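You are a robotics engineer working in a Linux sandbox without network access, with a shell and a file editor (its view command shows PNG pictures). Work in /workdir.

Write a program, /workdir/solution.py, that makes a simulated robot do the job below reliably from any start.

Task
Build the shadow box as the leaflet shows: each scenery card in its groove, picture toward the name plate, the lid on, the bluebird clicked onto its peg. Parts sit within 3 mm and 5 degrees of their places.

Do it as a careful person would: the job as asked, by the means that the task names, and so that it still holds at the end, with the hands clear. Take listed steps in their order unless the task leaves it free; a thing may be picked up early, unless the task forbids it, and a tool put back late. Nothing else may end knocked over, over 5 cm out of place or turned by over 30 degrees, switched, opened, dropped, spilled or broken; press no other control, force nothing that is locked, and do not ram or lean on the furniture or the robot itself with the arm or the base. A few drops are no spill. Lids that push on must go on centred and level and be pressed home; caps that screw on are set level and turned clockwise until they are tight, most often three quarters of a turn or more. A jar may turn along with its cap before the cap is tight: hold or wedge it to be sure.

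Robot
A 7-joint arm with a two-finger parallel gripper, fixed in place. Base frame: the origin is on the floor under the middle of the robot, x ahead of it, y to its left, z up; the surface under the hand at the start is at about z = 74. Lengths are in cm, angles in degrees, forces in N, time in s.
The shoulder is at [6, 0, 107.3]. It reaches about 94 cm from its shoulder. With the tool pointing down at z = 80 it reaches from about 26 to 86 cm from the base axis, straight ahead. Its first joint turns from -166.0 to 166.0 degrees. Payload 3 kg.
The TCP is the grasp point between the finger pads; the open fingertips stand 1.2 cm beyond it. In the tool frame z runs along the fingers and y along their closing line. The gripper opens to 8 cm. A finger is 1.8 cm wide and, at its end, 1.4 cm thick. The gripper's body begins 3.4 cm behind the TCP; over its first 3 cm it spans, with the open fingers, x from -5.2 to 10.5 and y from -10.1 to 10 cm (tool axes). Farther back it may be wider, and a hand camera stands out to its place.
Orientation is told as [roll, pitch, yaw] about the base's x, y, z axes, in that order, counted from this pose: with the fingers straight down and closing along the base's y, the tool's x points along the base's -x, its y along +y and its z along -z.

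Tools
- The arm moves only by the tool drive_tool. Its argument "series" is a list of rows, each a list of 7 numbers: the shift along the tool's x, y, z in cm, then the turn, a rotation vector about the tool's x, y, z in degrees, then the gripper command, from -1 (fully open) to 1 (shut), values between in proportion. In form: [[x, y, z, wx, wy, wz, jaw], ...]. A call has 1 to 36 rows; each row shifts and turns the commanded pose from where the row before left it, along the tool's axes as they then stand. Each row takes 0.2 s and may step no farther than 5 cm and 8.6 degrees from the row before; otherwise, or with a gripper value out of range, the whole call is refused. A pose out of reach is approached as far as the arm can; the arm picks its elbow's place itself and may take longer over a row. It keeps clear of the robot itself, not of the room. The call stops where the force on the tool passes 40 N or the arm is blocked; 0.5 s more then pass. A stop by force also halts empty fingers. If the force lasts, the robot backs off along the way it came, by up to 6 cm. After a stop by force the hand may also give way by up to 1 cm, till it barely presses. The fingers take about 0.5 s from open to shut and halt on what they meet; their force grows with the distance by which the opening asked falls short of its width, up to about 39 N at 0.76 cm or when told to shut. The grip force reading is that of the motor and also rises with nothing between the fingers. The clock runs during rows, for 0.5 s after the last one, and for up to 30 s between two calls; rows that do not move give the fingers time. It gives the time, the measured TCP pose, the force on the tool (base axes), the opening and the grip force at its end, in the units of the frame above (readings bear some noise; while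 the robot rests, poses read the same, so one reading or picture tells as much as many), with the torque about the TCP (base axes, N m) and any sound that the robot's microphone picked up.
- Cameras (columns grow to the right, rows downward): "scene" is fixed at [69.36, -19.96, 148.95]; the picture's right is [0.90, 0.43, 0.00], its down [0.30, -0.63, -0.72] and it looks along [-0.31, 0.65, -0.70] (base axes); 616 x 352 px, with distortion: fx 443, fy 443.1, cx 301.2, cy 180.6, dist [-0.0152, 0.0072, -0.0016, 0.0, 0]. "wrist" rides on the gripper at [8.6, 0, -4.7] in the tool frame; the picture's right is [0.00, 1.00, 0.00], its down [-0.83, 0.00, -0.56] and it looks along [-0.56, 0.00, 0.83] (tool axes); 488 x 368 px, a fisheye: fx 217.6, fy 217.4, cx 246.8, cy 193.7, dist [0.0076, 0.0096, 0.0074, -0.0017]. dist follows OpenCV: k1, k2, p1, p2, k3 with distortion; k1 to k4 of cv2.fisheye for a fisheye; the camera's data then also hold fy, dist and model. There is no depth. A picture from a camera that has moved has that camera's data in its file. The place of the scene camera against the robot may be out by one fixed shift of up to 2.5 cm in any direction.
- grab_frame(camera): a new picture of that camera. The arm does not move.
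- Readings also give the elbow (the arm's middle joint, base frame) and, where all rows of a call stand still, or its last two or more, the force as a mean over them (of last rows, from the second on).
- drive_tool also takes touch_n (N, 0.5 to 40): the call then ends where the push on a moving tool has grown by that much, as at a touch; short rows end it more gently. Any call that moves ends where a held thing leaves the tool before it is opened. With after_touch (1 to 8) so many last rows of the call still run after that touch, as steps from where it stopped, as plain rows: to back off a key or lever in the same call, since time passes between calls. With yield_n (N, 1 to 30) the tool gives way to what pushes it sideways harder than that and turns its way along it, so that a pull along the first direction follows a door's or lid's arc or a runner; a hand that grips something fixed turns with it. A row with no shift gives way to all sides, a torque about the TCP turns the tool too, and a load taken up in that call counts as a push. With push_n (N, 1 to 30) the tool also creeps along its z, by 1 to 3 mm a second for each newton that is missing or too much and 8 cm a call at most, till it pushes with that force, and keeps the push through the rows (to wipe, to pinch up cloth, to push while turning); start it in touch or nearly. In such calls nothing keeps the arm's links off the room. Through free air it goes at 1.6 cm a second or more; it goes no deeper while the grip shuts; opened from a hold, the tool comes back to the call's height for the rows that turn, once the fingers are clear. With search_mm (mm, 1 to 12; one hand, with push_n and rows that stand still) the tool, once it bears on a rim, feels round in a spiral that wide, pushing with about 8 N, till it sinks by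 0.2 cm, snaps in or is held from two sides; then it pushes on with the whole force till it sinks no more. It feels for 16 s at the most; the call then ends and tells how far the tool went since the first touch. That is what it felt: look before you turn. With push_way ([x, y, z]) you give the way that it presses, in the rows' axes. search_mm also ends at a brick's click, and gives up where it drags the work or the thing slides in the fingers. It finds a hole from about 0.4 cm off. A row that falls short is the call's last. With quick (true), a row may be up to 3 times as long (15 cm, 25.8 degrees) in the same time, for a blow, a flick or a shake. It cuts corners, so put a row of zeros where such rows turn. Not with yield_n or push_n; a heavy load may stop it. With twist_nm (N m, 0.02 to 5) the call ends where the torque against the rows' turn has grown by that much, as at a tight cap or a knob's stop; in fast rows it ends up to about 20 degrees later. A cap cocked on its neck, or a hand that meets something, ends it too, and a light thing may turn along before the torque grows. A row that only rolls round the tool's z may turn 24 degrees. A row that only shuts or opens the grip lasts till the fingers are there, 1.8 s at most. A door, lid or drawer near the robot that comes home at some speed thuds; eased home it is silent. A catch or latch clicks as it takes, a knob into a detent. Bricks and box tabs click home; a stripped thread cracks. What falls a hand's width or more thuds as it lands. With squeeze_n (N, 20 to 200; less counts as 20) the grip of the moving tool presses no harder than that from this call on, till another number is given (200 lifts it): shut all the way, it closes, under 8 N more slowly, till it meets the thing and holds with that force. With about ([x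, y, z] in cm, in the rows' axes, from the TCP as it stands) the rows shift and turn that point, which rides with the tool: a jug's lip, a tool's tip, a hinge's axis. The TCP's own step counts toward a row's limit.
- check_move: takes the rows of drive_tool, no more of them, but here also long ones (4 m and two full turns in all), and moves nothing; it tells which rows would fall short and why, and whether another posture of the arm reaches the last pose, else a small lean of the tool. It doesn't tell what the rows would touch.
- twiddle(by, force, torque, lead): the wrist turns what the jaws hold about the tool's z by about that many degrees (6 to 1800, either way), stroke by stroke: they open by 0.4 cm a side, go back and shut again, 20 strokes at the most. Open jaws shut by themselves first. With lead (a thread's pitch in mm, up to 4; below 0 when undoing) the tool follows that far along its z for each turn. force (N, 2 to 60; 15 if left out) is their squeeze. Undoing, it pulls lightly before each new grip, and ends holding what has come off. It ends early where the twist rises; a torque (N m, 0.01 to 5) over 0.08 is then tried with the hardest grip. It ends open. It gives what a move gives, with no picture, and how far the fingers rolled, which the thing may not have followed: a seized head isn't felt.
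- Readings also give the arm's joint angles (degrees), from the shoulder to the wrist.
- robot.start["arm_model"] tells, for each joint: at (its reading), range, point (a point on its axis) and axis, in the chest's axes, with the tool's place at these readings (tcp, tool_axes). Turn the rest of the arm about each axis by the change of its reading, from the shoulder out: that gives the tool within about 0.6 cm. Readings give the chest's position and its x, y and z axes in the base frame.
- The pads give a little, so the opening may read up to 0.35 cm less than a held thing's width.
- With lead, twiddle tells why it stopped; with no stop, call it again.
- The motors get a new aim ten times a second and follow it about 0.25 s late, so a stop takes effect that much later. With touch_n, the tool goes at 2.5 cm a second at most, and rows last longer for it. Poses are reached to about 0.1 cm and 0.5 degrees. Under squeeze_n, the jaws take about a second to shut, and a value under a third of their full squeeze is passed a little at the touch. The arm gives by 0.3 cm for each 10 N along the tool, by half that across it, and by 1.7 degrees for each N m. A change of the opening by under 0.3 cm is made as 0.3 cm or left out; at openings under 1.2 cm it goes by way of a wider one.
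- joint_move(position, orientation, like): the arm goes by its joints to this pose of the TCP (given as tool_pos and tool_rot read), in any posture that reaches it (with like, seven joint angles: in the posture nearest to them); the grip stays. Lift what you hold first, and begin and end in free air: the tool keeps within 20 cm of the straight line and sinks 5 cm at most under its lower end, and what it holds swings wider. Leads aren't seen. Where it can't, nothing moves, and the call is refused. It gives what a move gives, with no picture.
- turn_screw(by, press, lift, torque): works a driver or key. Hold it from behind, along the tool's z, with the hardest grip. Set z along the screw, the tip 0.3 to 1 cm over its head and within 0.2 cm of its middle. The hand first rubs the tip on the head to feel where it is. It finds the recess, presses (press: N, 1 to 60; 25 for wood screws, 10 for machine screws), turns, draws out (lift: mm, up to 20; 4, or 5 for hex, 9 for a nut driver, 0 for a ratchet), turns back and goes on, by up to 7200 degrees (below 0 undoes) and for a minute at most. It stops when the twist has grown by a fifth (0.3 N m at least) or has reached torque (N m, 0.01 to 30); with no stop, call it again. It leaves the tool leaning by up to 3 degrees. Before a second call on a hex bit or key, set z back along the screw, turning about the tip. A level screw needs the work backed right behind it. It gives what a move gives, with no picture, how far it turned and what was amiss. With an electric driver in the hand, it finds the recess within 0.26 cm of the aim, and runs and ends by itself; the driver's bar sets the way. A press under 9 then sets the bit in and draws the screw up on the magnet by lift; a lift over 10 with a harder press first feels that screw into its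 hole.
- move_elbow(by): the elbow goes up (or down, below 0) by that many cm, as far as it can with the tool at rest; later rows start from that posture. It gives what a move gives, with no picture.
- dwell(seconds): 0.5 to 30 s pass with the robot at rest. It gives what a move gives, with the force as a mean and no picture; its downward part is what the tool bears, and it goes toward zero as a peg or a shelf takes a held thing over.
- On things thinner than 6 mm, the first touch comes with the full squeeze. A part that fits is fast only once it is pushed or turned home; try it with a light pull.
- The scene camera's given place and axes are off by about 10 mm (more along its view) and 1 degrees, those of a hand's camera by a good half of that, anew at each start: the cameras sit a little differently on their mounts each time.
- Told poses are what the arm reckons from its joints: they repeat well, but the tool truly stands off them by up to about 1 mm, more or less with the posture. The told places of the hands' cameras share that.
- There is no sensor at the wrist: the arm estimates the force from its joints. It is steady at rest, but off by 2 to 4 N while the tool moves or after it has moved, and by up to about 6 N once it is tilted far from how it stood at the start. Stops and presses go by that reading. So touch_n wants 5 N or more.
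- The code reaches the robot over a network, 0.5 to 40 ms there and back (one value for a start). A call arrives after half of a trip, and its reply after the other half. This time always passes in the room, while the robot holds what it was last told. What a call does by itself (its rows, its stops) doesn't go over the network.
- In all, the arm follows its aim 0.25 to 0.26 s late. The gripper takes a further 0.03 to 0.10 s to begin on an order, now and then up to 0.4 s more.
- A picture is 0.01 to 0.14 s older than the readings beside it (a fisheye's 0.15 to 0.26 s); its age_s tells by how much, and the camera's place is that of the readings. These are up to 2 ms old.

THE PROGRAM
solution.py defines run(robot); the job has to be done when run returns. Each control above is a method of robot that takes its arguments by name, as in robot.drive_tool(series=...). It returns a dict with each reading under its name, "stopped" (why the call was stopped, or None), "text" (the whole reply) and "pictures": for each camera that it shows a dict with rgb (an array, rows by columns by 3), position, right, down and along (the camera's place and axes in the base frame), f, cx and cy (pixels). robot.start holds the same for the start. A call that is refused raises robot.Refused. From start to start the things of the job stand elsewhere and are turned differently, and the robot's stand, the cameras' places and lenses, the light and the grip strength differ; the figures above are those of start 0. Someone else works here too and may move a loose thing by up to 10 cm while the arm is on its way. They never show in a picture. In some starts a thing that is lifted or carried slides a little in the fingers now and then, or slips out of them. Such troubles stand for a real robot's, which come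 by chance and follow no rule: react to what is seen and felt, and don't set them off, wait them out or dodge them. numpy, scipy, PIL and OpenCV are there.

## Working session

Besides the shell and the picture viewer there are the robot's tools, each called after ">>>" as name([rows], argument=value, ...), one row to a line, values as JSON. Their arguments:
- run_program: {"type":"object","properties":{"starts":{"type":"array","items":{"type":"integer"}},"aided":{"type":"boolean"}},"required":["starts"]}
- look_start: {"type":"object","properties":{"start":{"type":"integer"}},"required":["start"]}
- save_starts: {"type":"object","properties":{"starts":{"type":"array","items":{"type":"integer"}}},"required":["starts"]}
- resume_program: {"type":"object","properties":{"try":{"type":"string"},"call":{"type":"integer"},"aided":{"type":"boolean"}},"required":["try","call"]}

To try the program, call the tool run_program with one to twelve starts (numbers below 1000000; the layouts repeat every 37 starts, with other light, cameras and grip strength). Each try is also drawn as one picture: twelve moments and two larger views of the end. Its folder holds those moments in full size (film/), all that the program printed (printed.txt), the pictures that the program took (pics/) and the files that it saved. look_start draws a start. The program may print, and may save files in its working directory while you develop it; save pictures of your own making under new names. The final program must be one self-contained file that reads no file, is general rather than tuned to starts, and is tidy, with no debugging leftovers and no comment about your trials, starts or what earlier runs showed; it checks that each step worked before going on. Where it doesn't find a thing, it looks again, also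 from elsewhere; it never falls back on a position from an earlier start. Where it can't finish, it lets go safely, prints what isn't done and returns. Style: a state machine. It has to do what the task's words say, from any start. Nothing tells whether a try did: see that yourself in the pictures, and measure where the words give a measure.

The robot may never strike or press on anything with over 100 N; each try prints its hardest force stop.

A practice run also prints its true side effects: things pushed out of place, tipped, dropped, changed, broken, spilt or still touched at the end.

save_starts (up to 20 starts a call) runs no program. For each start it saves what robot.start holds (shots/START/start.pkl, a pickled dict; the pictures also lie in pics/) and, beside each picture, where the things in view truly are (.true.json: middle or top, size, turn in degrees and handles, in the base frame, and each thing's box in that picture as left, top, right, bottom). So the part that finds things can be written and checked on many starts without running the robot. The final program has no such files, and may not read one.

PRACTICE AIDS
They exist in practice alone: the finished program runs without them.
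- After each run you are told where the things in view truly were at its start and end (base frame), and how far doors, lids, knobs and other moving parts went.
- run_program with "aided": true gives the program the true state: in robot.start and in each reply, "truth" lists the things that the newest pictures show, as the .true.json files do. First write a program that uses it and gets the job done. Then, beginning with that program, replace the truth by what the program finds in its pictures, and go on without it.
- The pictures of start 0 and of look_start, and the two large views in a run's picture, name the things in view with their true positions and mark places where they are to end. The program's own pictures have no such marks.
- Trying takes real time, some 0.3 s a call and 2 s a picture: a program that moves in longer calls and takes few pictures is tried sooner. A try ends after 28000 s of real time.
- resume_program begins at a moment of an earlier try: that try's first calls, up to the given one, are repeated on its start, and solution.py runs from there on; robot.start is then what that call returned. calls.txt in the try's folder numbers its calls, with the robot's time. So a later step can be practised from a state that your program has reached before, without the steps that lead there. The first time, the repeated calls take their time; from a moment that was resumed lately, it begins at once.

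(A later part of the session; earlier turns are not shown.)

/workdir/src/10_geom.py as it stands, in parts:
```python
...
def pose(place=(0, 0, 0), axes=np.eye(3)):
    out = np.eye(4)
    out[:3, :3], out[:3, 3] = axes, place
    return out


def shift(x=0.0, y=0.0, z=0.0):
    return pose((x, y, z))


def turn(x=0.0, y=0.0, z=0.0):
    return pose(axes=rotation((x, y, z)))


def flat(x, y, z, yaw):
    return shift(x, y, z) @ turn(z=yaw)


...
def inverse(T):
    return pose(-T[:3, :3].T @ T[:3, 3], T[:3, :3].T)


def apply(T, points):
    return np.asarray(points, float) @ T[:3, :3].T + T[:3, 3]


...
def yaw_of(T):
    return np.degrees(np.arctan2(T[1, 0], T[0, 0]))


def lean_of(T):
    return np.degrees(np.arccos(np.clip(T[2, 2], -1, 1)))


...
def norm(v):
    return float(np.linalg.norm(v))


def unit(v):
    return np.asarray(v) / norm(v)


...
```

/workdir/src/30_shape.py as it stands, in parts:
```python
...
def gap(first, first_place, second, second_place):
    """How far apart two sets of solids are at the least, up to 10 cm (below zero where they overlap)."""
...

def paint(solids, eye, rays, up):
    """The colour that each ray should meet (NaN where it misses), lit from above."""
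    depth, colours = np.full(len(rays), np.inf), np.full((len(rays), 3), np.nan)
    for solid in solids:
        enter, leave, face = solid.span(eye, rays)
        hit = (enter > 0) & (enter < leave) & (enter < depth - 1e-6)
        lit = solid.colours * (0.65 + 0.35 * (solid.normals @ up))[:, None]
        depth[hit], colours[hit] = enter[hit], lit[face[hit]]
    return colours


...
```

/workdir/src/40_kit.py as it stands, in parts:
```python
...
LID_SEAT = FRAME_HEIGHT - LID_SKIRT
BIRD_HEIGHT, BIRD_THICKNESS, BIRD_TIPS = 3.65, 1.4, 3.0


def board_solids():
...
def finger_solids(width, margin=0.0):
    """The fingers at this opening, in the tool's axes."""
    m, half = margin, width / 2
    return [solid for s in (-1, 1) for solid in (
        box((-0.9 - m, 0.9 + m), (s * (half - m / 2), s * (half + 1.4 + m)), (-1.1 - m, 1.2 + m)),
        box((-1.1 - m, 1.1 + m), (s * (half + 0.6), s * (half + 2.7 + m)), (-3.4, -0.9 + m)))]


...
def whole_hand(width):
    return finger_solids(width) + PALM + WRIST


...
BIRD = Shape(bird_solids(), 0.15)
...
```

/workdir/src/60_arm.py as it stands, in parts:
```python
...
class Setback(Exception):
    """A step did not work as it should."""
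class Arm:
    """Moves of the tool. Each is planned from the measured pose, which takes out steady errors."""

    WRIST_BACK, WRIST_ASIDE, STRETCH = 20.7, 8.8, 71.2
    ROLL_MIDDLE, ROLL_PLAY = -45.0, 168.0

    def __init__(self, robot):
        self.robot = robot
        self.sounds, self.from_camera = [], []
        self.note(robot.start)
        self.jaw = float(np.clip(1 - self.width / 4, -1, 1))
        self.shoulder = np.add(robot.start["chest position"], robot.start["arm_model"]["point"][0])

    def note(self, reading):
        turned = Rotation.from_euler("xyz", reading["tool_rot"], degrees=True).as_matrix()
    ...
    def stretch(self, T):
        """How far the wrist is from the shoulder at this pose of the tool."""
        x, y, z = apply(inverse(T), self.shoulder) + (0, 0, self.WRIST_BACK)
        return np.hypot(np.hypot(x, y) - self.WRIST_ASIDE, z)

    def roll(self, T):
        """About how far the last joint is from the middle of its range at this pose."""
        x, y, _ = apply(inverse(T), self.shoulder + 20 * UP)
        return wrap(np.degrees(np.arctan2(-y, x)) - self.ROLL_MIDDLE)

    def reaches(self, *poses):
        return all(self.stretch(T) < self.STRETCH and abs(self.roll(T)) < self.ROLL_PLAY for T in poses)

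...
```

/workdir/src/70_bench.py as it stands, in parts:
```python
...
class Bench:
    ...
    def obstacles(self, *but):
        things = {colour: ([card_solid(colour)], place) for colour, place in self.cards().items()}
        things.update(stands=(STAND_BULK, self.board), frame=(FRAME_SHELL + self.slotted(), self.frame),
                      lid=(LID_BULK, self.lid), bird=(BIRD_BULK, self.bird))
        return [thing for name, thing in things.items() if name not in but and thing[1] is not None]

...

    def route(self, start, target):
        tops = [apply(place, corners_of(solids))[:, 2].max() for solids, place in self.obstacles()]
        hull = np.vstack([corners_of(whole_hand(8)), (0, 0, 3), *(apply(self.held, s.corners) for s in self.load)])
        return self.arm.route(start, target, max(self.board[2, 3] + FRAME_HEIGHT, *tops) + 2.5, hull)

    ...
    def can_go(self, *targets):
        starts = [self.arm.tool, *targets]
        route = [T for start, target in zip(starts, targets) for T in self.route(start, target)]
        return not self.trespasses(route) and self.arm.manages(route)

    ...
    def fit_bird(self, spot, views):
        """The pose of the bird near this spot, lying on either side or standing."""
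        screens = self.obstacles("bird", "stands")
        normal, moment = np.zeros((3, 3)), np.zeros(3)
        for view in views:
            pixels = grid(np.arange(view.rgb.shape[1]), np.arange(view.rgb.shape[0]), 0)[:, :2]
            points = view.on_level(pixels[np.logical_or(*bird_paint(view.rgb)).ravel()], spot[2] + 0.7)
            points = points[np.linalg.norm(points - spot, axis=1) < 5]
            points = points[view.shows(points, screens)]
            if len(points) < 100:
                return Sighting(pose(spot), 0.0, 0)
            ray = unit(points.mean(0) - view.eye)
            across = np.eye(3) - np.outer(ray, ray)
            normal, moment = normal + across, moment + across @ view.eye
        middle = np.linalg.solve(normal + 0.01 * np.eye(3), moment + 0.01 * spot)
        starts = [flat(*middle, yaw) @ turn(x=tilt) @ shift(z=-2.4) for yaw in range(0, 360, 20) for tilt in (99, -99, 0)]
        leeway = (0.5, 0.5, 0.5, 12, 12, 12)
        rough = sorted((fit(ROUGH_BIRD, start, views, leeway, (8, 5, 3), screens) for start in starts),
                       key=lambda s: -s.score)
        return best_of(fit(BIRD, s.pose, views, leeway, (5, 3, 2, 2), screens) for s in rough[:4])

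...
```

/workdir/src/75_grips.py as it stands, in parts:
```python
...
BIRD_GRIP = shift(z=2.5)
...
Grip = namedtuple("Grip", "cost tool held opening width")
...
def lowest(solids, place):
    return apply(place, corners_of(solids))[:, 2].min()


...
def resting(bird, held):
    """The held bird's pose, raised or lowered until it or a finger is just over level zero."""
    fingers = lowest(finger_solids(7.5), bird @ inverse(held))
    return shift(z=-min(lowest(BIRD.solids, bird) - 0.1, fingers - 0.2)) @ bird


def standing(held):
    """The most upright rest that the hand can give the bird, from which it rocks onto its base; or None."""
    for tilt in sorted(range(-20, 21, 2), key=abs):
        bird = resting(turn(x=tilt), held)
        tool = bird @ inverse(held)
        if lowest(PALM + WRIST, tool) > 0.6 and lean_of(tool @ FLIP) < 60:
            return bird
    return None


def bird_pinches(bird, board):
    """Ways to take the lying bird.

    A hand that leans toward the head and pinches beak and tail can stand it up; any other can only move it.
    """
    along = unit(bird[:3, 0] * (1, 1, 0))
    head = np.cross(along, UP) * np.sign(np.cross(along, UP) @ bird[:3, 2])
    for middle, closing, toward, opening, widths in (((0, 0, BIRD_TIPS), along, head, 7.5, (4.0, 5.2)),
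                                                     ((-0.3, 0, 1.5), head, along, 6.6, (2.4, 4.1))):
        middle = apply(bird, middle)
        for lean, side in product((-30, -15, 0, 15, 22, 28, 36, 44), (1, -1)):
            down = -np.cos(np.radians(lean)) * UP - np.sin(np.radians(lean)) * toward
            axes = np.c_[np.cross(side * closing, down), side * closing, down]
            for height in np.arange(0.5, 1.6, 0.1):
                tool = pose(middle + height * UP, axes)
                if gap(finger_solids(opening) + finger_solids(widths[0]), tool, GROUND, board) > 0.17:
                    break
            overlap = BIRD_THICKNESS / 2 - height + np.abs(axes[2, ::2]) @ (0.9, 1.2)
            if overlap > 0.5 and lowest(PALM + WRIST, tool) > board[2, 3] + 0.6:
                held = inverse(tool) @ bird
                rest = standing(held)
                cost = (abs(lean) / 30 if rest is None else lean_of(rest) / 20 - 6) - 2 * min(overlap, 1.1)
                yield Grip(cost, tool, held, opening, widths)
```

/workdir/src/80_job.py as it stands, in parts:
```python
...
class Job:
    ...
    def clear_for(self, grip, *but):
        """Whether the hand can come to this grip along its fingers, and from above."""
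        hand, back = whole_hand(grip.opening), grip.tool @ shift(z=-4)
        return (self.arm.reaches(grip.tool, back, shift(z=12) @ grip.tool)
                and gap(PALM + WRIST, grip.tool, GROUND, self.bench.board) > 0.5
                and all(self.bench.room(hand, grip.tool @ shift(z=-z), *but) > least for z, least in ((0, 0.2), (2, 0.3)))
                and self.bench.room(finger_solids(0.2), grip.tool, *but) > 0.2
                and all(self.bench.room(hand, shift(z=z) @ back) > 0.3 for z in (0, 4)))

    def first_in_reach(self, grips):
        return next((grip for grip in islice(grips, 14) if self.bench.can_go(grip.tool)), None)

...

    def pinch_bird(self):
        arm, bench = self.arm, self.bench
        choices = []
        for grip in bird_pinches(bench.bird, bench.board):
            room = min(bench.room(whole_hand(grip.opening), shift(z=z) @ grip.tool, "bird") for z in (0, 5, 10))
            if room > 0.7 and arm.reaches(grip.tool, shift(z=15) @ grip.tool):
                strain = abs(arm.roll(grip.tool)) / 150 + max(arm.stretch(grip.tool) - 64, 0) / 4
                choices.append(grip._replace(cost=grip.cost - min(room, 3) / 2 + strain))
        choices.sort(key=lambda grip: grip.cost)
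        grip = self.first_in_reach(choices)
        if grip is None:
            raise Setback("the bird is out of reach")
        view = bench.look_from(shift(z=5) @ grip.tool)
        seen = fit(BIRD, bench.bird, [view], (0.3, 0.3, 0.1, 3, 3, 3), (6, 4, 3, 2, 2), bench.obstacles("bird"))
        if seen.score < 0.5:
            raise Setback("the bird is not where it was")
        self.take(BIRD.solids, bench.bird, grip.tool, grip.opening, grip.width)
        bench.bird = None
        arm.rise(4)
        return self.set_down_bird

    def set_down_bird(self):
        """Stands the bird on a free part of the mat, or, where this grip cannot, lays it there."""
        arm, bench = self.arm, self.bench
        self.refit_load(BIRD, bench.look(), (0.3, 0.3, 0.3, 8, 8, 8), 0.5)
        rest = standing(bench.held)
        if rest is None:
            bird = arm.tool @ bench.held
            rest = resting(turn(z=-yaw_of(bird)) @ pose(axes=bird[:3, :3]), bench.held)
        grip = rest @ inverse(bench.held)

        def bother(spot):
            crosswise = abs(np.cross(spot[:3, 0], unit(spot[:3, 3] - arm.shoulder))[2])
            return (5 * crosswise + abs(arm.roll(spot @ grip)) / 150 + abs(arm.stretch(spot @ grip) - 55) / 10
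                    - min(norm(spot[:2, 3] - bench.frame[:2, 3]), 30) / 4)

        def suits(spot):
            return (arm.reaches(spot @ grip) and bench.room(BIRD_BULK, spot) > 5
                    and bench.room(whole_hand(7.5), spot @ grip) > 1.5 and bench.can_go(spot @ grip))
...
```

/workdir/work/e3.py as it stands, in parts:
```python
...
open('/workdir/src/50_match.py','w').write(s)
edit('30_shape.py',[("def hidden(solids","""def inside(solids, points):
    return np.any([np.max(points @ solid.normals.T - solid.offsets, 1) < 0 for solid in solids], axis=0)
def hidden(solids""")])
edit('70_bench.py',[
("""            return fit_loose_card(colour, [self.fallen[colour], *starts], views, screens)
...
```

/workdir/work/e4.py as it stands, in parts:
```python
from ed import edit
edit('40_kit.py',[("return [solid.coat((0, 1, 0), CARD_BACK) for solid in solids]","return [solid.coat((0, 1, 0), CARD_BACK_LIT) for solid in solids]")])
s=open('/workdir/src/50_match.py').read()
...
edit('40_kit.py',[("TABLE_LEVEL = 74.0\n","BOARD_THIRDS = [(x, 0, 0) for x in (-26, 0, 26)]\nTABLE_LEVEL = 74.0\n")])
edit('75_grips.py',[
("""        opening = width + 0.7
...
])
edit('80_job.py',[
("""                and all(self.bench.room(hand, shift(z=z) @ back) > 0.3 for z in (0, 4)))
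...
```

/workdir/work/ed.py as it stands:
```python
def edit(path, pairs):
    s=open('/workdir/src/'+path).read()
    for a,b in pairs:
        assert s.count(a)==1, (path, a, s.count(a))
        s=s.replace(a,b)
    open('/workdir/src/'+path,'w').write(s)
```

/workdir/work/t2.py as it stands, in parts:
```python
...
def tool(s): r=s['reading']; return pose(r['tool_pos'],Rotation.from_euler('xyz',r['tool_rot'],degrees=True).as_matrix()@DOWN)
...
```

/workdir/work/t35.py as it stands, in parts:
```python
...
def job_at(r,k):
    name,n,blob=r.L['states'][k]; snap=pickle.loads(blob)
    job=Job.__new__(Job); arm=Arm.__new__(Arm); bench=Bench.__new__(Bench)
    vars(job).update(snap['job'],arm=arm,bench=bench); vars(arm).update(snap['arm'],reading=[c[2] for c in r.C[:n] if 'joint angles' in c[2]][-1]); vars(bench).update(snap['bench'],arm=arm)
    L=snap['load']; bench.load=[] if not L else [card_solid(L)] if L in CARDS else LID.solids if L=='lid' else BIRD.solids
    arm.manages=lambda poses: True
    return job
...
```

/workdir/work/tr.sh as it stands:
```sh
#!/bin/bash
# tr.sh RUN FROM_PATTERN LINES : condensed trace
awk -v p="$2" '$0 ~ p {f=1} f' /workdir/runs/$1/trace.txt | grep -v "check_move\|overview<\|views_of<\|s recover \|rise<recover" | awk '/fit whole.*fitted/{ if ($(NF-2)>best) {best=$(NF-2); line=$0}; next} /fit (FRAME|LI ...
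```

```bash
cd /workdir/work; cat > e1.py <<'EOF'
from ed import edit
import re
edit('30_shape.py',[('''def paint(solids, eye, rays, up):''','''def distance_to(solids, points):
    """About how far the nearest of the points is from the solids."""
    return min(np.linalg.norm(np.maximum(points @ s.normals.T - s.offsets, 0), axis=1).min() for s in solids)


def paint(solids, eye, rays, up):''')])
edit('60_arm.py',[('''    ROLL_MIDDLE, ROLL_PLAY = -45.0, 168.0
''','''    ROLL_MIDDLE, ROLL_PLAY = -45.0, 168.0
    KNUCKLE_ASIDE, KNUCKLE_RADIUS = 9.7, 8.5  # the ball in which the forearm ends
'''),
('''    def reaches(self, *poses):''','''    def knuckles(self, T):
        """Where the forearm may end at this pose of the tool, as the elbow swings."""
        x, y, _ = apply(inverse(T), self.shoulder + 20 * UP)
        middle = (*self.KNUCKLE_ASIDE * unit((x, y)), -self.WRIST_BACK)
        return np.array([apply(T @ turn(z=angle), middle) for angle in (0, 25, 50)])

    def reaches(self, *poses):''')])
edit('70_bench.py',[('''    def route(self, start, target):''','''    def hand_room(self, width, tool, *but):
        """The same for the hand at this opening, with the end of the forearm."""
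        knuckles = self.arm.knuckles(tool)
        clear = min(distance_to(solids, apply(inverse(place), knuckles))
                    for solids, place in [*self.obstacles(), (KEEP_OUT + GROUND, self.board)])
        return min(self.room(whole_hand(width), tool, *but), clear - self.arm.KNUCKLE_RADIUS)

    def route(self, start, target):''')])
for f in ('70_bench.py','80_job.py'):
    s=open('/workdir/src/'+f).read()
    s=re.sub(r'(?<!min\()\b(self|bench)\.room\(whole_hand\(([^()]*)\), ',r'\1.hand_room(\2, ',s)
    s=re.sub(r'min\(bench\.room\(whole_hand\(([^()]*)\), ',r'min(bench.hand_room(\1, ',s)
    open('/workdir/src/'+f,'w').write(s)
edit('80_job.py',[('''        hand, back = whole_hand(grip.opening), grip.tool @ shift(z=-4)
        return (self.arm.reaches(grip.tool, back, shift(z=12) @ grip.tool)
                and gap(PALM + WRIST, grip.tool, GROUND, self.bench.board) > 0.5
                and all(self.bench.room(hand, grip.tool @ shift(z=-z), *but) > least for z, least in ((0, 0.2), (2, 0.3)))
                and self.bench.room(finger_solids(0.2), grip.tool, *but) > 0.2
                and all(self.bench.room(hand, shift(z=z) @ back) > 0.3 for z in (0, 4)))
''','''        bench, back = self.bench, grip.tool @ shift(z=-4)
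        return (self.arm.reaches(grip.tool, back, shift(z=12) @ grip.tool)
                and gap(PALM + WRIST, grip.tool, GROUND, bench.board) > 0.5
                and all(bench.hand_room(grip.opening, grip.tool @ shift(z=-z), *but) > 0.2 + z / 20 for z in (0, 2))
                and bench.room(finger_solids(0.2), grip.tool, *but) > 0.2
                and all(bench.hand_room(grip.opening, shift(z=z) @ back) > 0.3 for z in (0, 4)))
'''),
('''    def pinch_bird(self):
        arm, bench = self.arm, self.bench
        choices = []
        for grip in bird_pinches(bench.bird, bench.board):
            room = min(bench.hand_room(grip.opening, shift(z=z) @ grip.tool, "bird") for z in (0, 5, 10))
            if room > 0.7 and arm.reaches(grip.tool, shift(z=15) @ grip.tool):
                strain = abs(arm.roll(grip.tool)) / 150 + max(arm.stretch(grip.tool) - 64, 0) / 4
                choices.append(grip._replace(cost=grip.cost - min(room, 3) / 2 + strain))
        choices.sort(key=lambda grip: grip.cost)
        grip = self.first_in_reach(choices)
''','''    def free_pinches(self, grips):
        """Of these grips on the bird, the ones that have room; the best first."""
        arm, choices = self.arm, []
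        for grip in grips:
            if arm.reaches(grip.tool, shift(z=15) @ grip.tool):
                room = min(self.bench.hand_room(grip.opening, shift(z=z) @ grip.tool, "bird") for z in (0, 5, 10))
                strain = abs(arm.roll(grip.tool)) / 150 + max(arm.stretch(grip.tool) - 64, 0) / 4
                choices += [grip._replace(cost=grip.cost - min(room, 3) / 2 + strain)] * bool(room > 0.7)
        return sorted(choices, key=lambda grip: grip.cost)

    def pinch_bird(self):
        arm, bench = self.arm, self.bench
        grip = self.first_in_reach(self.free_pinches(bird_pinches(bench.bird, bench.board)))
'''),
('''        rest = standing(bench.held)
        if rest is None:
            bird = arm.tool @ bench.held
            rest = resting(turn(z=-yaw_of(bird)) @ pose(axes=bird[:3, :3]), bench.held)
        grip = rest @ inverse(bench.held)
''','''        rest = standing(bench.held, 22)
        next_grips = [Grip(0, BIRD_GRIP @ turn(z=spin) @ FLIP, None, 4, None) for spin in (0, 180)]
        if rest is None:
            bird = arm.tool @ bench.held
            rest = resting(turn(z=-yaw_of(bird)) @ pose(axes=bird[:3, :3]), bench.held)
            lying = shift(z=-lowest(BIRD.solids, rest)) @ rest
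            next_grips = [g for g in bird_pinches(lying, np.eye(4)) if standing(g.held, 14) is not None]
        grip = rest @ inverse(bench.held)
'''),
('''                    and bench.hand_room(7.5, spot @ grip) > 1.5 and bench.can_go(spot @ grip))
''','''                    and bench.hand_room(7.5, spot @ grip) > 1.5
                    and self.free_pinches(g._replace(tool=spot @ g.tool) for g in next_grips)
                    and bench.can_go(spot @ grip))
''')])
edit('75_grips.py',[('''def standing(held):''','''def standing(held, most):'''),('sorted(range(-20, 21, 2), key=abs)','sorted(range(-most, most + 1, 2), key=abs)'),('rest = standing(held)','rest = standing(held, 18)')])
EOF
python3 e1.py; grep -n "whole_hand\|hand_room" ../src/7*.py ../src/80*.py | cut -c1-170; cat > t36.py <<'EOF'
from t35 import *
for name in ('024_start6','024_start12','024_start13','024_start0','024_start4'):
    r=Run(name)
    for k,s in enumerate(r.L['states']):
        if s[0]=='pinch_bird':
            job=job_at(r,k); arm,bench=job.arm,job.bench; t0=time.time()
            G=job.free_pinches(bird_pinches(bench.bird,bench.board))
            print(name,k,len(G),[(round(g.cost,1),round(lean_of(g.tool@FLIP)),round(arm.roll(g.tool))) for g in G[:3]],round(time.time()-t0,1))
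        if s[0]=='set_down_bird':
            job=job_at(r,k); arm,bench=job.arm,job.bench; t0=time.time()
            job.refit_load=lambda *a:0; bench.look=lambda:0
            def go(T): raise Setback(f'go {T[:3,3]} lean {lean_of(T@FLIP):.0f} roll {arm.roll(T):.0f} rest {lean_of(T@bench.held):.0f} room {bench.hand_room(7.5,shift(z=-3)@T):.1f}')
            bench.go=go
            try: job.set_down_bird()
            except Setback as e: print('   set down',k,e,round(time.time()-t0,1))
EOF
python3 t36.py
```

```text
../src/70_bench.py:82:    def hand_room(self, width, tool, *but):
../src/70_bench.py:87:        return min(self.room(whole_hand(width), tool, *but), clear - self.arm.KNUCKLE_RADIUS)
../src/70_bench.py:91:        hull = np.vstack([corners_of(whole_hand(8)), (0, 0, 3), *(apply(self.held, s.corners) for s in self.load)])
../src/70_bench.py:102:        return any(gap(whole_hand(8), T, KEEP_OUT, self.board) < -1 for T in route[len(route) // 3:])
../src/70_bench.py:184:            tool = next((T for T in tools if self.hand_room(8, T) > 2 and self.can_go(T)), None)
../src/70_bench.py:345:        tools = [T for T in tools if self.arm.reaches(T) and self.hand_room(8, T, "bird") > 2
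../src/80_job.py:100:                and all(bench.hand_room(grip.opening, grip.tool @ shift(z=-z), *but) > 0.2 + z / 20 for z in (0, 2))
../src/80_job.py:102:                and all(bench.hand_room(grip.opening, shift(z=z) @ back) > 0.3 for z in (0, 4)))
../src/80_job.py:196:            if (arm.reaches(tool, shift(z=14.5) @ tool) and bench.hand_room(2.4, tool, colour) > 0.55
../src/80_job.py:244:                    and bench.room(bench.load, spot) > 2.5 and all(bench.hand_room(NARROW, T) > 1.5 for T in tools)
../src/80_job.py:344:                and self.clear_for(grip, colour) and bench.hand_room(0.2, swung(card, grip), colour) > 0.2)
../src/80_job.py:399:                         if bench.hand_room(opening, shift(z=z) @ tool) > 0.1), None)
../src/80_job.py:437:                room = min(bench.hand_room(width + 2.4, shift(z=z) @ tool, "lid") for z in (0, 5))
../src/80_job.py:508:                room = min(self.bench.hand_room(grip.opening, shift(z=z) @ grip.tool, "bird") for z in (0, 5, 10))
../src/80_job.py:547:                    and bench.hand_room(7.5, spot @ grip) > 1.5
../src/80_job.py:570:        if bench.hand_room(4, bird @ grip, "bird") < 0.5:
024_start6 25 24 [(np.float64(-7.5), 22, -108), (np.float64(-7.4), 44, 70), (np.float64(-7.3), 28, -109)] 0.2
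   set down 26 go [ 59.24 -32.54  81.33] lean 42 roll -71 rest 20 room 7.9 0.1
024_start6 28 16 [(np.float64(-3.4), 0, -43), (np.float64(-3.4), 0, 46), (np.float64(-2.9), 15, 46)] 0.2
024_start6 31 14 [(np.float64(-3.4), 0, -43), (np.float64(-3.4), 0, 46), (np.float64(-2.9), 15, 46)] 0.2
024_start6 34 14 [(np.float64(-3.4), 0, -42), (np.float64(-3.4), 0, 46), (np.float64(-2.9), 15, 46)] 0.2
024_start6 37 16 [(np.float64(-3.4), 0, -43), (np.float64(-3.4), 0, 46), (np.float64(-2.9), 15, 46)] 0.2
024_start6 40 14 [(np.float64(-3.4), 0, -42), (np.float64(-3.4), 0, 46), (np.float64(-2.9), 15, 46)] 0.2
024_start6 43 14 [(np.float64(-3.4), 0, -43), (np.float64(-3.4), 0, 46), (np.float64(-2.9), 15, 46)] 0.2
   set down 44 go [ 59.15 -32.81  81.26] lean 41 roll -70 rest 14 room 7.8 0.1
024_start12 25 6 [(np.float64(-2.9), 15, -24), (np.float64(-2.7), 22, -33), (np.float64(-2.7), 0, -8)] 0.2
   set down 26 go [66.58  7.14 80.71] lean 15 roll -129 rest 101 room 6.6 0.3
024_start12 28 8 [(np.float64(-2.4), 0, 46), (np.float64(-2.3), 0, -42), (np.float64(-2.2), 15, -53)] 0.2
   set down 29 go [66.9   8.48 81.39] lean 59 roll 105 rest 18 room 2.9 0.2
024_start13 31 14 [(np.float64(-3.1), 0, 18), (np.float64(-3.1), 15, 11), (np.float64(-2.7), 30, -2)] 0.1
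   set down 32 go [62.71 27.41 79.54] lean 0 roll 40 rest 99 room 10.0 0.2
024_start13 34 27 [(np.float64(-8.6), 28, -71), (np.float64(-8.4), 22, -67), (np.float64(-8.3), 44, 102)] 0.2
   set down 35 go [56.89 28.59 81.11] lean 59 roll 101 rest 12 room 5.2 0.2
024_start13 41 25 [(np.float64(-8.4), 28, -108), (np.float64(-8.1), 22, -107), (np.float64(-7.3), 44, 71)] 0.2
   set down 42 go [56.77 28.68 81.17] lean 59 roll 101 rest 12 room 5.4 0.2
024_start0 34 21 [(np.float64(-8.5), 44, 80), (np.float64(-8.4), 28, -95), (np.float64(-2.8), 0, -76)] 0.2
   set down 35 go [67.66 15.6  81.18] lean 42 roll -68 rest 14 room 4.3 0.1
024_start4 31 14 [(np.float64(-3.3), 0, 65), (np.float64(-2.7), 15, 72), (np.float64(-2.5), 15, -108)] 0.2
   set down 32 there is no room to set the bird down 1.9
024_start4 35 23 [(np.float64(-9.1), 28, 3), (np.float64(-8.7), 22, 11), (np.float64(-8.1), 44, 140)] 0.2
   set down 36 go [55.93 26.83 81.19] lean 59 roll 99 rest 12 room 3.1 0.2
```

```bash
cd /workdir/work; cat > e1.py <<'EOF'
from ed import edit
edit('80_job.py',[('''            lying = shift(z=-lowest(BIRD.solids, rest)) @ rest
''','''            lying = shift(z=1.2) @ turn(x=np.copysign(BIRD_LYING, rest[2, 1]))
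''')])
edit('40_kit.py',[('''BIRD_HEIGHT, BIRD_THICKNESS, BIRD_TIPS = 3.65, 1.4, 3.0
''','''BIRD_HEIGHT, BIRD_THICKNESS, BIRD_TIPS = 3.65, 1.4, 3.0
BIRD_LYING = 99.0  # how far the bird is tipped over when it lies on its side
''')])
edit('70_bench.py',[('''        starts = [flat(*middle, yaw) @ turn(x=tilt) @ shift(z=-2.4) for yaw in range(0, 360, 20) for tilt in (99, -99, 0)]
''','''        starts = [flat(*middle, yaw) @ turn(x=tilt) @ shift(z=-2.4)
                  for yaw in range(0, 360, 20) for tilt in (BIRD_LYING, -BIRD_LYING, 0)]
''')])
EOF
python3 e1.py; python3 t36.py | grep "set down"; ./build.sh; for s in 0 4 6 12 13; do ./tr.sh 024_start$s "seat_lid lid" 900 | awk '/== .*(seat_lid|peg_bird|press_bird|check_bird)/{p=1} /== .*(find_bird|recover|pinch|pick_bird|set_down)/{p=0} p' | grep -v "refit_load\|fit FRAME\|look" | cut -c1-175 ; echo; done | tail -75
```

```text
   set down 26 go [ 59.24 -32.54  81.33] lean 42 roll -71 rest 20 room 7.9 0.1
   set down 44 go [ 59.15 -32.81  81.26] lean 41 roll -70 rest 14 room 7.8 0.1
   set down 26 go [66.58  7.14 80.71] lean 15 roll -129 rest 101 room 6.6 0.3
   set down 29 go [66.9   8.48 81.39] lean 59 roll 105 rest 18 room 2.9 0.2
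   set down 32 go [62.71 27.41 79.54] lean 0 roll 40 rest 99 room 10.0 0.2
   set down 35 go [56.89 28.59 81.11] lean 59 roll 101 rest 12 room 5.2 0.2
   set down 42 go [56.77 28.68 81.17] lean 59 roll 101 rest 12 room 5.4 0.2
   set down 35 go [67.66 15.6  81.18] lean 42 roll -68 rest 14 room 4.3 0.1
   set down 32 go [61.32 31.15 80.36] lean 0 roll 43 rest 112 room 9.4 0.2
   set down 36 go [55.93 26.83 81.19] lean 59 roll 99 rest 12 room 3.1 0.2
2198 solution.py
  fit BIRD v[94, 95] check_bird at [60.25 -3.55 89.35] yaw -77.06 lean 0.71 moved [0.02 0.04 0.08 0.71 0.07 0.29] score 0.78 n 520
#325 572s rise<withdraw 7r  p[59.98, 2.86, 107.8] r[5.8, 19.3, 103.1] F[1.1, -1.2, -1.2] w3.98 q7 -71.4  
#326 573s withdraw 3r  p[60.0, 2.82, 108.83] r[5.8, 19.3, 103.1] F[2.9, -1.4, 0.6] w3.98 q7 -72.0  
The shadow box is built.

== [23] seat_lid lid @163
#164 294s seat_lid 17r  p[53.42, 28.2, 96.62] r[-0.1, -0.1, 51.7] F[0.3, -1.7, 0.7] w4.8 q7 -21.0  
#167 296s seat_lid 5r  p[53.49, 28.2, 90.97] r[0.0, 0.1, 52.0] F[-0.7, -0.2, 1.4] w4.8 q7 -21.2  
#169 299s feel<seat_lid 15r {t: 8.0} p[53.4, 28.12, 88.66] r[-0.1, 0.0, 52.0] F[-0.3, 0.2, 2.0] w4.8 q7 -22.0 TOUCH@13
#170 300s feel<seat_lid 5r {t: 8.0} p[53.41, 28.12, 88.66] r[-0.1, 0.0, 52.0] F[-0.1, -0.8, 1.3] w4.8 q7 -22.0 TOUCH@3
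#171 303s press<seat_lid 14r {t: 20} p[53.44, 28.17, 88.64] r[-0.1, 0.0, 52.0] F[-0.7, -0.9, 3.0] w4.8 q7 -22.0 TOUCH@11
#172 304s grip<let_go<seat_lid 5r {sq: 200} p[53.43, 28.17, 88.64] r[-0.1, 0.0, 52.0] F[0.0, -0.1, 1.5] w6.79 q7 -22.0  
#173 307s rise<seat_lid 8r  p[53.43, 28.2, 97.6] r[-0.1, 0.0, 52.0] F[0.6, -0.1, 0.5] w6.79 q7 -21.4  
  fit LID v[50] track_lid<seat_lid at [53.45 28.12 85.9 ] yaw 51.80 lean 0.24 moved [ 0.01 -0.02  0.09 -0.22 -0.09 -0.07] score 0.90 n 564
== [32] peg_bird bird @218
#219 394s peg_bird 29r  p[66.95, 8.63, 93.81] r[0.0, -0.4, 179.8] F[-1.0, 0.2, 0.9] w0.0 q7 -172.3 stopped in row 5: the held thing left the tool; the commanded pose is now th
!! SETBACK peg_bird bird stopped in row 5: the held thing left the tool; the commanded pose is now the measured one
bird: stopped in row 5: the held thing left the tool; the commanded pose is now the measured one
== [36] peg_bird bird @238
#239 437s peg_bird 29r  p[53.43, 28.03, 98.9] r[-0.1, -0.8, 51.7] F[0.2, -0.9, 0.3] w1.36 q7 -21.4  
  fit LID v[68] track_lid<correct<peg_bird at [53.48 28.13 85.91] yaw 51.84 lean 0.13 moved [ 0.    0.04  0.02 -0.04  0.03 -0.09] score 0.89 n 564
#241 438s peg_bird 5r  p[53.38, 28.08, 94.45] r[0.2, -0.5, 51.8] F[0.7, 0.3, 1.6] w1.36 q7 -22.6  
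  fit LID v[69] track_lid<correct<peg_bird at [53.43 28.1  85.91] yaw 51.77 lean 0.19 moved [-0.05  0.01 -0.    0.02 -0.13 -0.07] score 0.89 n 500
#243 441s feel<peg_bird 17r {t: 8.0} p[53.39, 28.08, 92.74] r[0.2, -0.5, 51.8] F[0.8, 0.3, 2.2] w1.36 q7 -22.7 TOUCH@12
#244 442s feel<peg_bird 9r {t: 8.0} p[53.39, 28.07, 92.75] r[0.2, -0.5, 51.8] F[-0.1, 0.2, 1.4] w1.36 q7 -22.7 TOUCH@4
#245 446s seek<peg_bird 10r {'push_n': 9, 'search_mm': 4, 'push_way': [0.008726535498373935, -0.0034905185019137937, 0.9999558309539394]} p[53.36, 28.06, 91.89] r[0.3, -0.9, 5
#246 447s seek<peg_bird 3r  p[53.36, 28.06, 92.07] r[0.3, -0.9, 51.7] F[0.4, -0.2, 0.4] w1.36 q7 -23.0  
== [37] press_bird bird @246
#247 448s press<press_bird 10r {t: 8} p[53.37, 28.05, 91.9] r[0.3, -0.9, 51.7] F[0.0, -0.7, 2.8] w1.36 q7 -23.1 TOUCH@6
#248 450s grip<let_go<press_bird 5r {sq: 200} p[53.37, 28.05, 91.9] r[0.3, -0.9, 51.7] F[0.4, -0.4, 2.3] w3.94 q7 -23.1  
#249 452s rise<press_bird 8r  p[53.4, 28.07, 99.91] r[0.3, -0.9, 51.7] F[-0.1, -0.7, 1.3] w3.94 q7 -22.1  
== [38] check_bird bird @249
#250 454s check_bird 5r  p[57.03, 26.37, 103.05] r[18.7, -7.3, 50.7] F[-0.3, -0.7, 0.2] w3.94 q7 -42.1  
#252 456s check_bird 8r  p[52.86, 33.5, 102.43] r[-18.5, 7.1, 50.3] F[0.5, -0.4, -0.1] w3.94 q7 0.4  
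  fit LID v[71] track_lid<check_bird at [53.54 28.13 85.9 ] yaw 51.86 lean 0.14 moved [ 0.09 -0.06 -0.    0.11  0.01  0.08] score 0.88 n 569
  fit BIRD v[70, 71] check_bird at [53.52 28.13 89.34] yaw 51.76 lean 0.61 moved [-0.01  0.02  0.04 -0.18  0.58 -0.09] score 0.77 n 588
#254 458s rise<withdraw 7r  p[52.77, 33.55, 108.4] r[-18.8, 7.4, 50.3] F[0.5, -0.2, 1.5] w3.94 q7 -2.0  
#255 459s withdraw 3r  p[52.8, 33.56, 109.38] r[-18.8, 7.4, 50.3] F[0.1, 0.0, -0.8] w3.94 q7 -2.4  
The shadow box is built.

== [29] seat_lid lid @186
#187 318s seat_lid 21r  p[46.91, 56.53, 96.43] r[-0.2, 0.1, 34.8] F[-0.2, -0.3, -0.5] w2.2 q7 20.2  
#190 320s seat_lid 5r  p[46.89, 56.52, 90.95] r[0.1, -0.4, 34.9] F[0.0, 0.0, -1.2] w2.2 q7 20.3  
#192 323s feel<seat_lid 15r {t: 8.0} p[46.77, 56.53, 88.52] r[0.0, -0.3, 34.9] F[0.3, 0.5, 0.8] w2.2 q7 20.6 TOUCH@13
#193 325s feel<seat_lid 5r {t: 8.0} p[46.78, 56.53, 88.52] r[0.0, -0.4, 34.9] F[-0.5, -0.8, 2.3] w2.2 q7 20.6 TOUCH@4
#194 327s press<seat_lid 14r {t: 20} p[46.79, 56.54, 88.52] r[0.0, -0.4, 34.9] F[-0.1, -0.1, 1.0] w2.2 q7 20.6 TOUCH@11
#195 329s grip<let_go<seat_lid 5r {sq: 200} p[46.79, 56.54, 88.52] r[0.0, -0.4, 34.9] F[0.1, 0.7, 0.2] w4.2 q7 20.6  
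#196 331s rise<seat_lid 8r  p[46.8, 56.53, 97.47] r[0.0, -0.4, 34.9] F[1.0, 0.7, -0.9] w4.2 q7 20.5  
  fit LID v[50] track_lid<seat_lid at [46.87 56.6  85.88] yaw -55.16 lean 0.13 moved [-0.02  0.01  0.08 -0.01  0.13  0.13] score 0.81 n 547
== [38] peg_bird bird @242
#243 417s peg_bird 29r  p[55.94, 31.6, 95.98] r[-0.4, 0.3, 36.1] F[0.4, -0.8, -1.2] w0.0 q7 -2.6 stopped in row 7: the held thing left the tool; the commanded pose is now the 
!! SETBACK peg_bird bird stopped in row 7: the held thing left the tool; the commanded pose is now the measured one
bird: stopped in row 7: the held thing left the tool; the commanded pose is now the measured one
== [45] peg_bird bird @280
#281 497s peg_bird 23r  p[46.88, 56.52, 98.99] r[0.1, 0.0, 124.8] F[0.7, -0.2, -0.5] w1.4 q7 -65.6  
  fit LID v[72] track_lid<correct<peg_bird at [46.83 56.58 85.83] yaw 124.32 lean 0.12 moved [ 0.1   0.01 -0.19 -0.47 -0.03 -0.56] score 0.77 n 564
#283 498s peg_bird 5r  p[46.92, 56.55, 94.31] r[0.0, -0.4, 124.3] F[0.2, 1.2, -0.3] w1.4 q7 -65.4  
  fit LID v[73] track_lid<correct<peg_bird at [46.81 56.58 85.86] yaw 124.89 lean 0.03 moved [ 0.01  0.01  0.04  0.06 -0.12  0.57] score 0.69 n 499
#285 502s feel<peg_bird 16r {t: 8.0} p[46.8, 56.57, 92.8] r[0.0, -0.4, 124.3] F[0.8, -0.1, 0.6] w1.4 q7 -65.0 TOUCH@11
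#286 503s feel<peg_bird 9r {t: 8.0} p[46.79, 56.57, 92.8] r[0.0, -0.4, 124.3] F[0.9, 0.0, 0.3] w1.4 q7 -65.0 TOUCH@4
#287 507s seek<peg_bird 10r {'push_n': 9, 'search_mm': 4, 'push_way': [0.0069812602979615525, -0.0, 0.999975630705395]} p[46.9, 56.31, 91.91] r[-0.1, -0.1, 124.3] F[1.0, 0.5, 
#288 508s seek<peg_bird 3r  p[46.9, 56.32, 92.07] r[-0.2, -0.2, 124.3] F[0.8, 0.1, -0.9] w1.4 q7 -65.0  
== [46] press_bird bird @288
#289 510s press<press_bird 10r {t: 8} p[46.9, 56.33, 91.9] r[-0.1, -0.1, 124.3] F[0.8, 0.1, 0.7] w1.4 q7 -64.8 TOUCH@7
#290 512s grip<let_go<press_bird 5r {sq: 200} p[46.91, 56.33, 91.9] r[-0.1, -0.1, 124.3] F[1.0, -0.1, 0.2] w3.99 q7 -64.8  
#291 514s rise<press_bird 8r  p[46.88, 56.33, 99.87] r[-0.1, -0.1, 124.3] F[0.6, 0.6, -1.6] w3.99 q7 -65.6  
== [47] check_bird bird @291
#292 516s check_bird 5r  p[48.93, 56.01, 103.5] r[6.7, -18.7, 123.4] F[-0.7, 3.1, -0.1] w3.99 q7 -77.8  
#294 518s check_bird 8r  p[42.19, 60.95, 101.93] r[-6.8, 18.4, 123.1] F[2.1, 0.4, 0.0] w3.99 q7 -50.4  
  fit LID v[75] track_lid<check_bird at [46.87 56.44 85.89] yaw 124.71 lean 0.69 moved [-0.14  0.03  0.02  0.71  0.02 -0.19] score 0.73 n 549
  fit BIRD v[74, 75] check_bird at [46.86 56.39 89.36] yaw -55.39 lean 0.89 moved [ 0.04 -0.08  0.07 -0.89 -0.08 -0.1 ] score 0.69 n 550
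#296 520s rise<withdraw 7r  p[42.17, 60.94, 107.93] r[-6.7, 18.8, 123.3] F[2.6, 0.3, -1.5] w3.99 q7 -53.0  
#297 521s withdraw 3r  p[42.2, 60.93, 108.87] r[-6.7, 18.8, 123.2] F[2.7, 0.3, -1.3] w3.99 q7 -53.5  
The shadow box is built.
```

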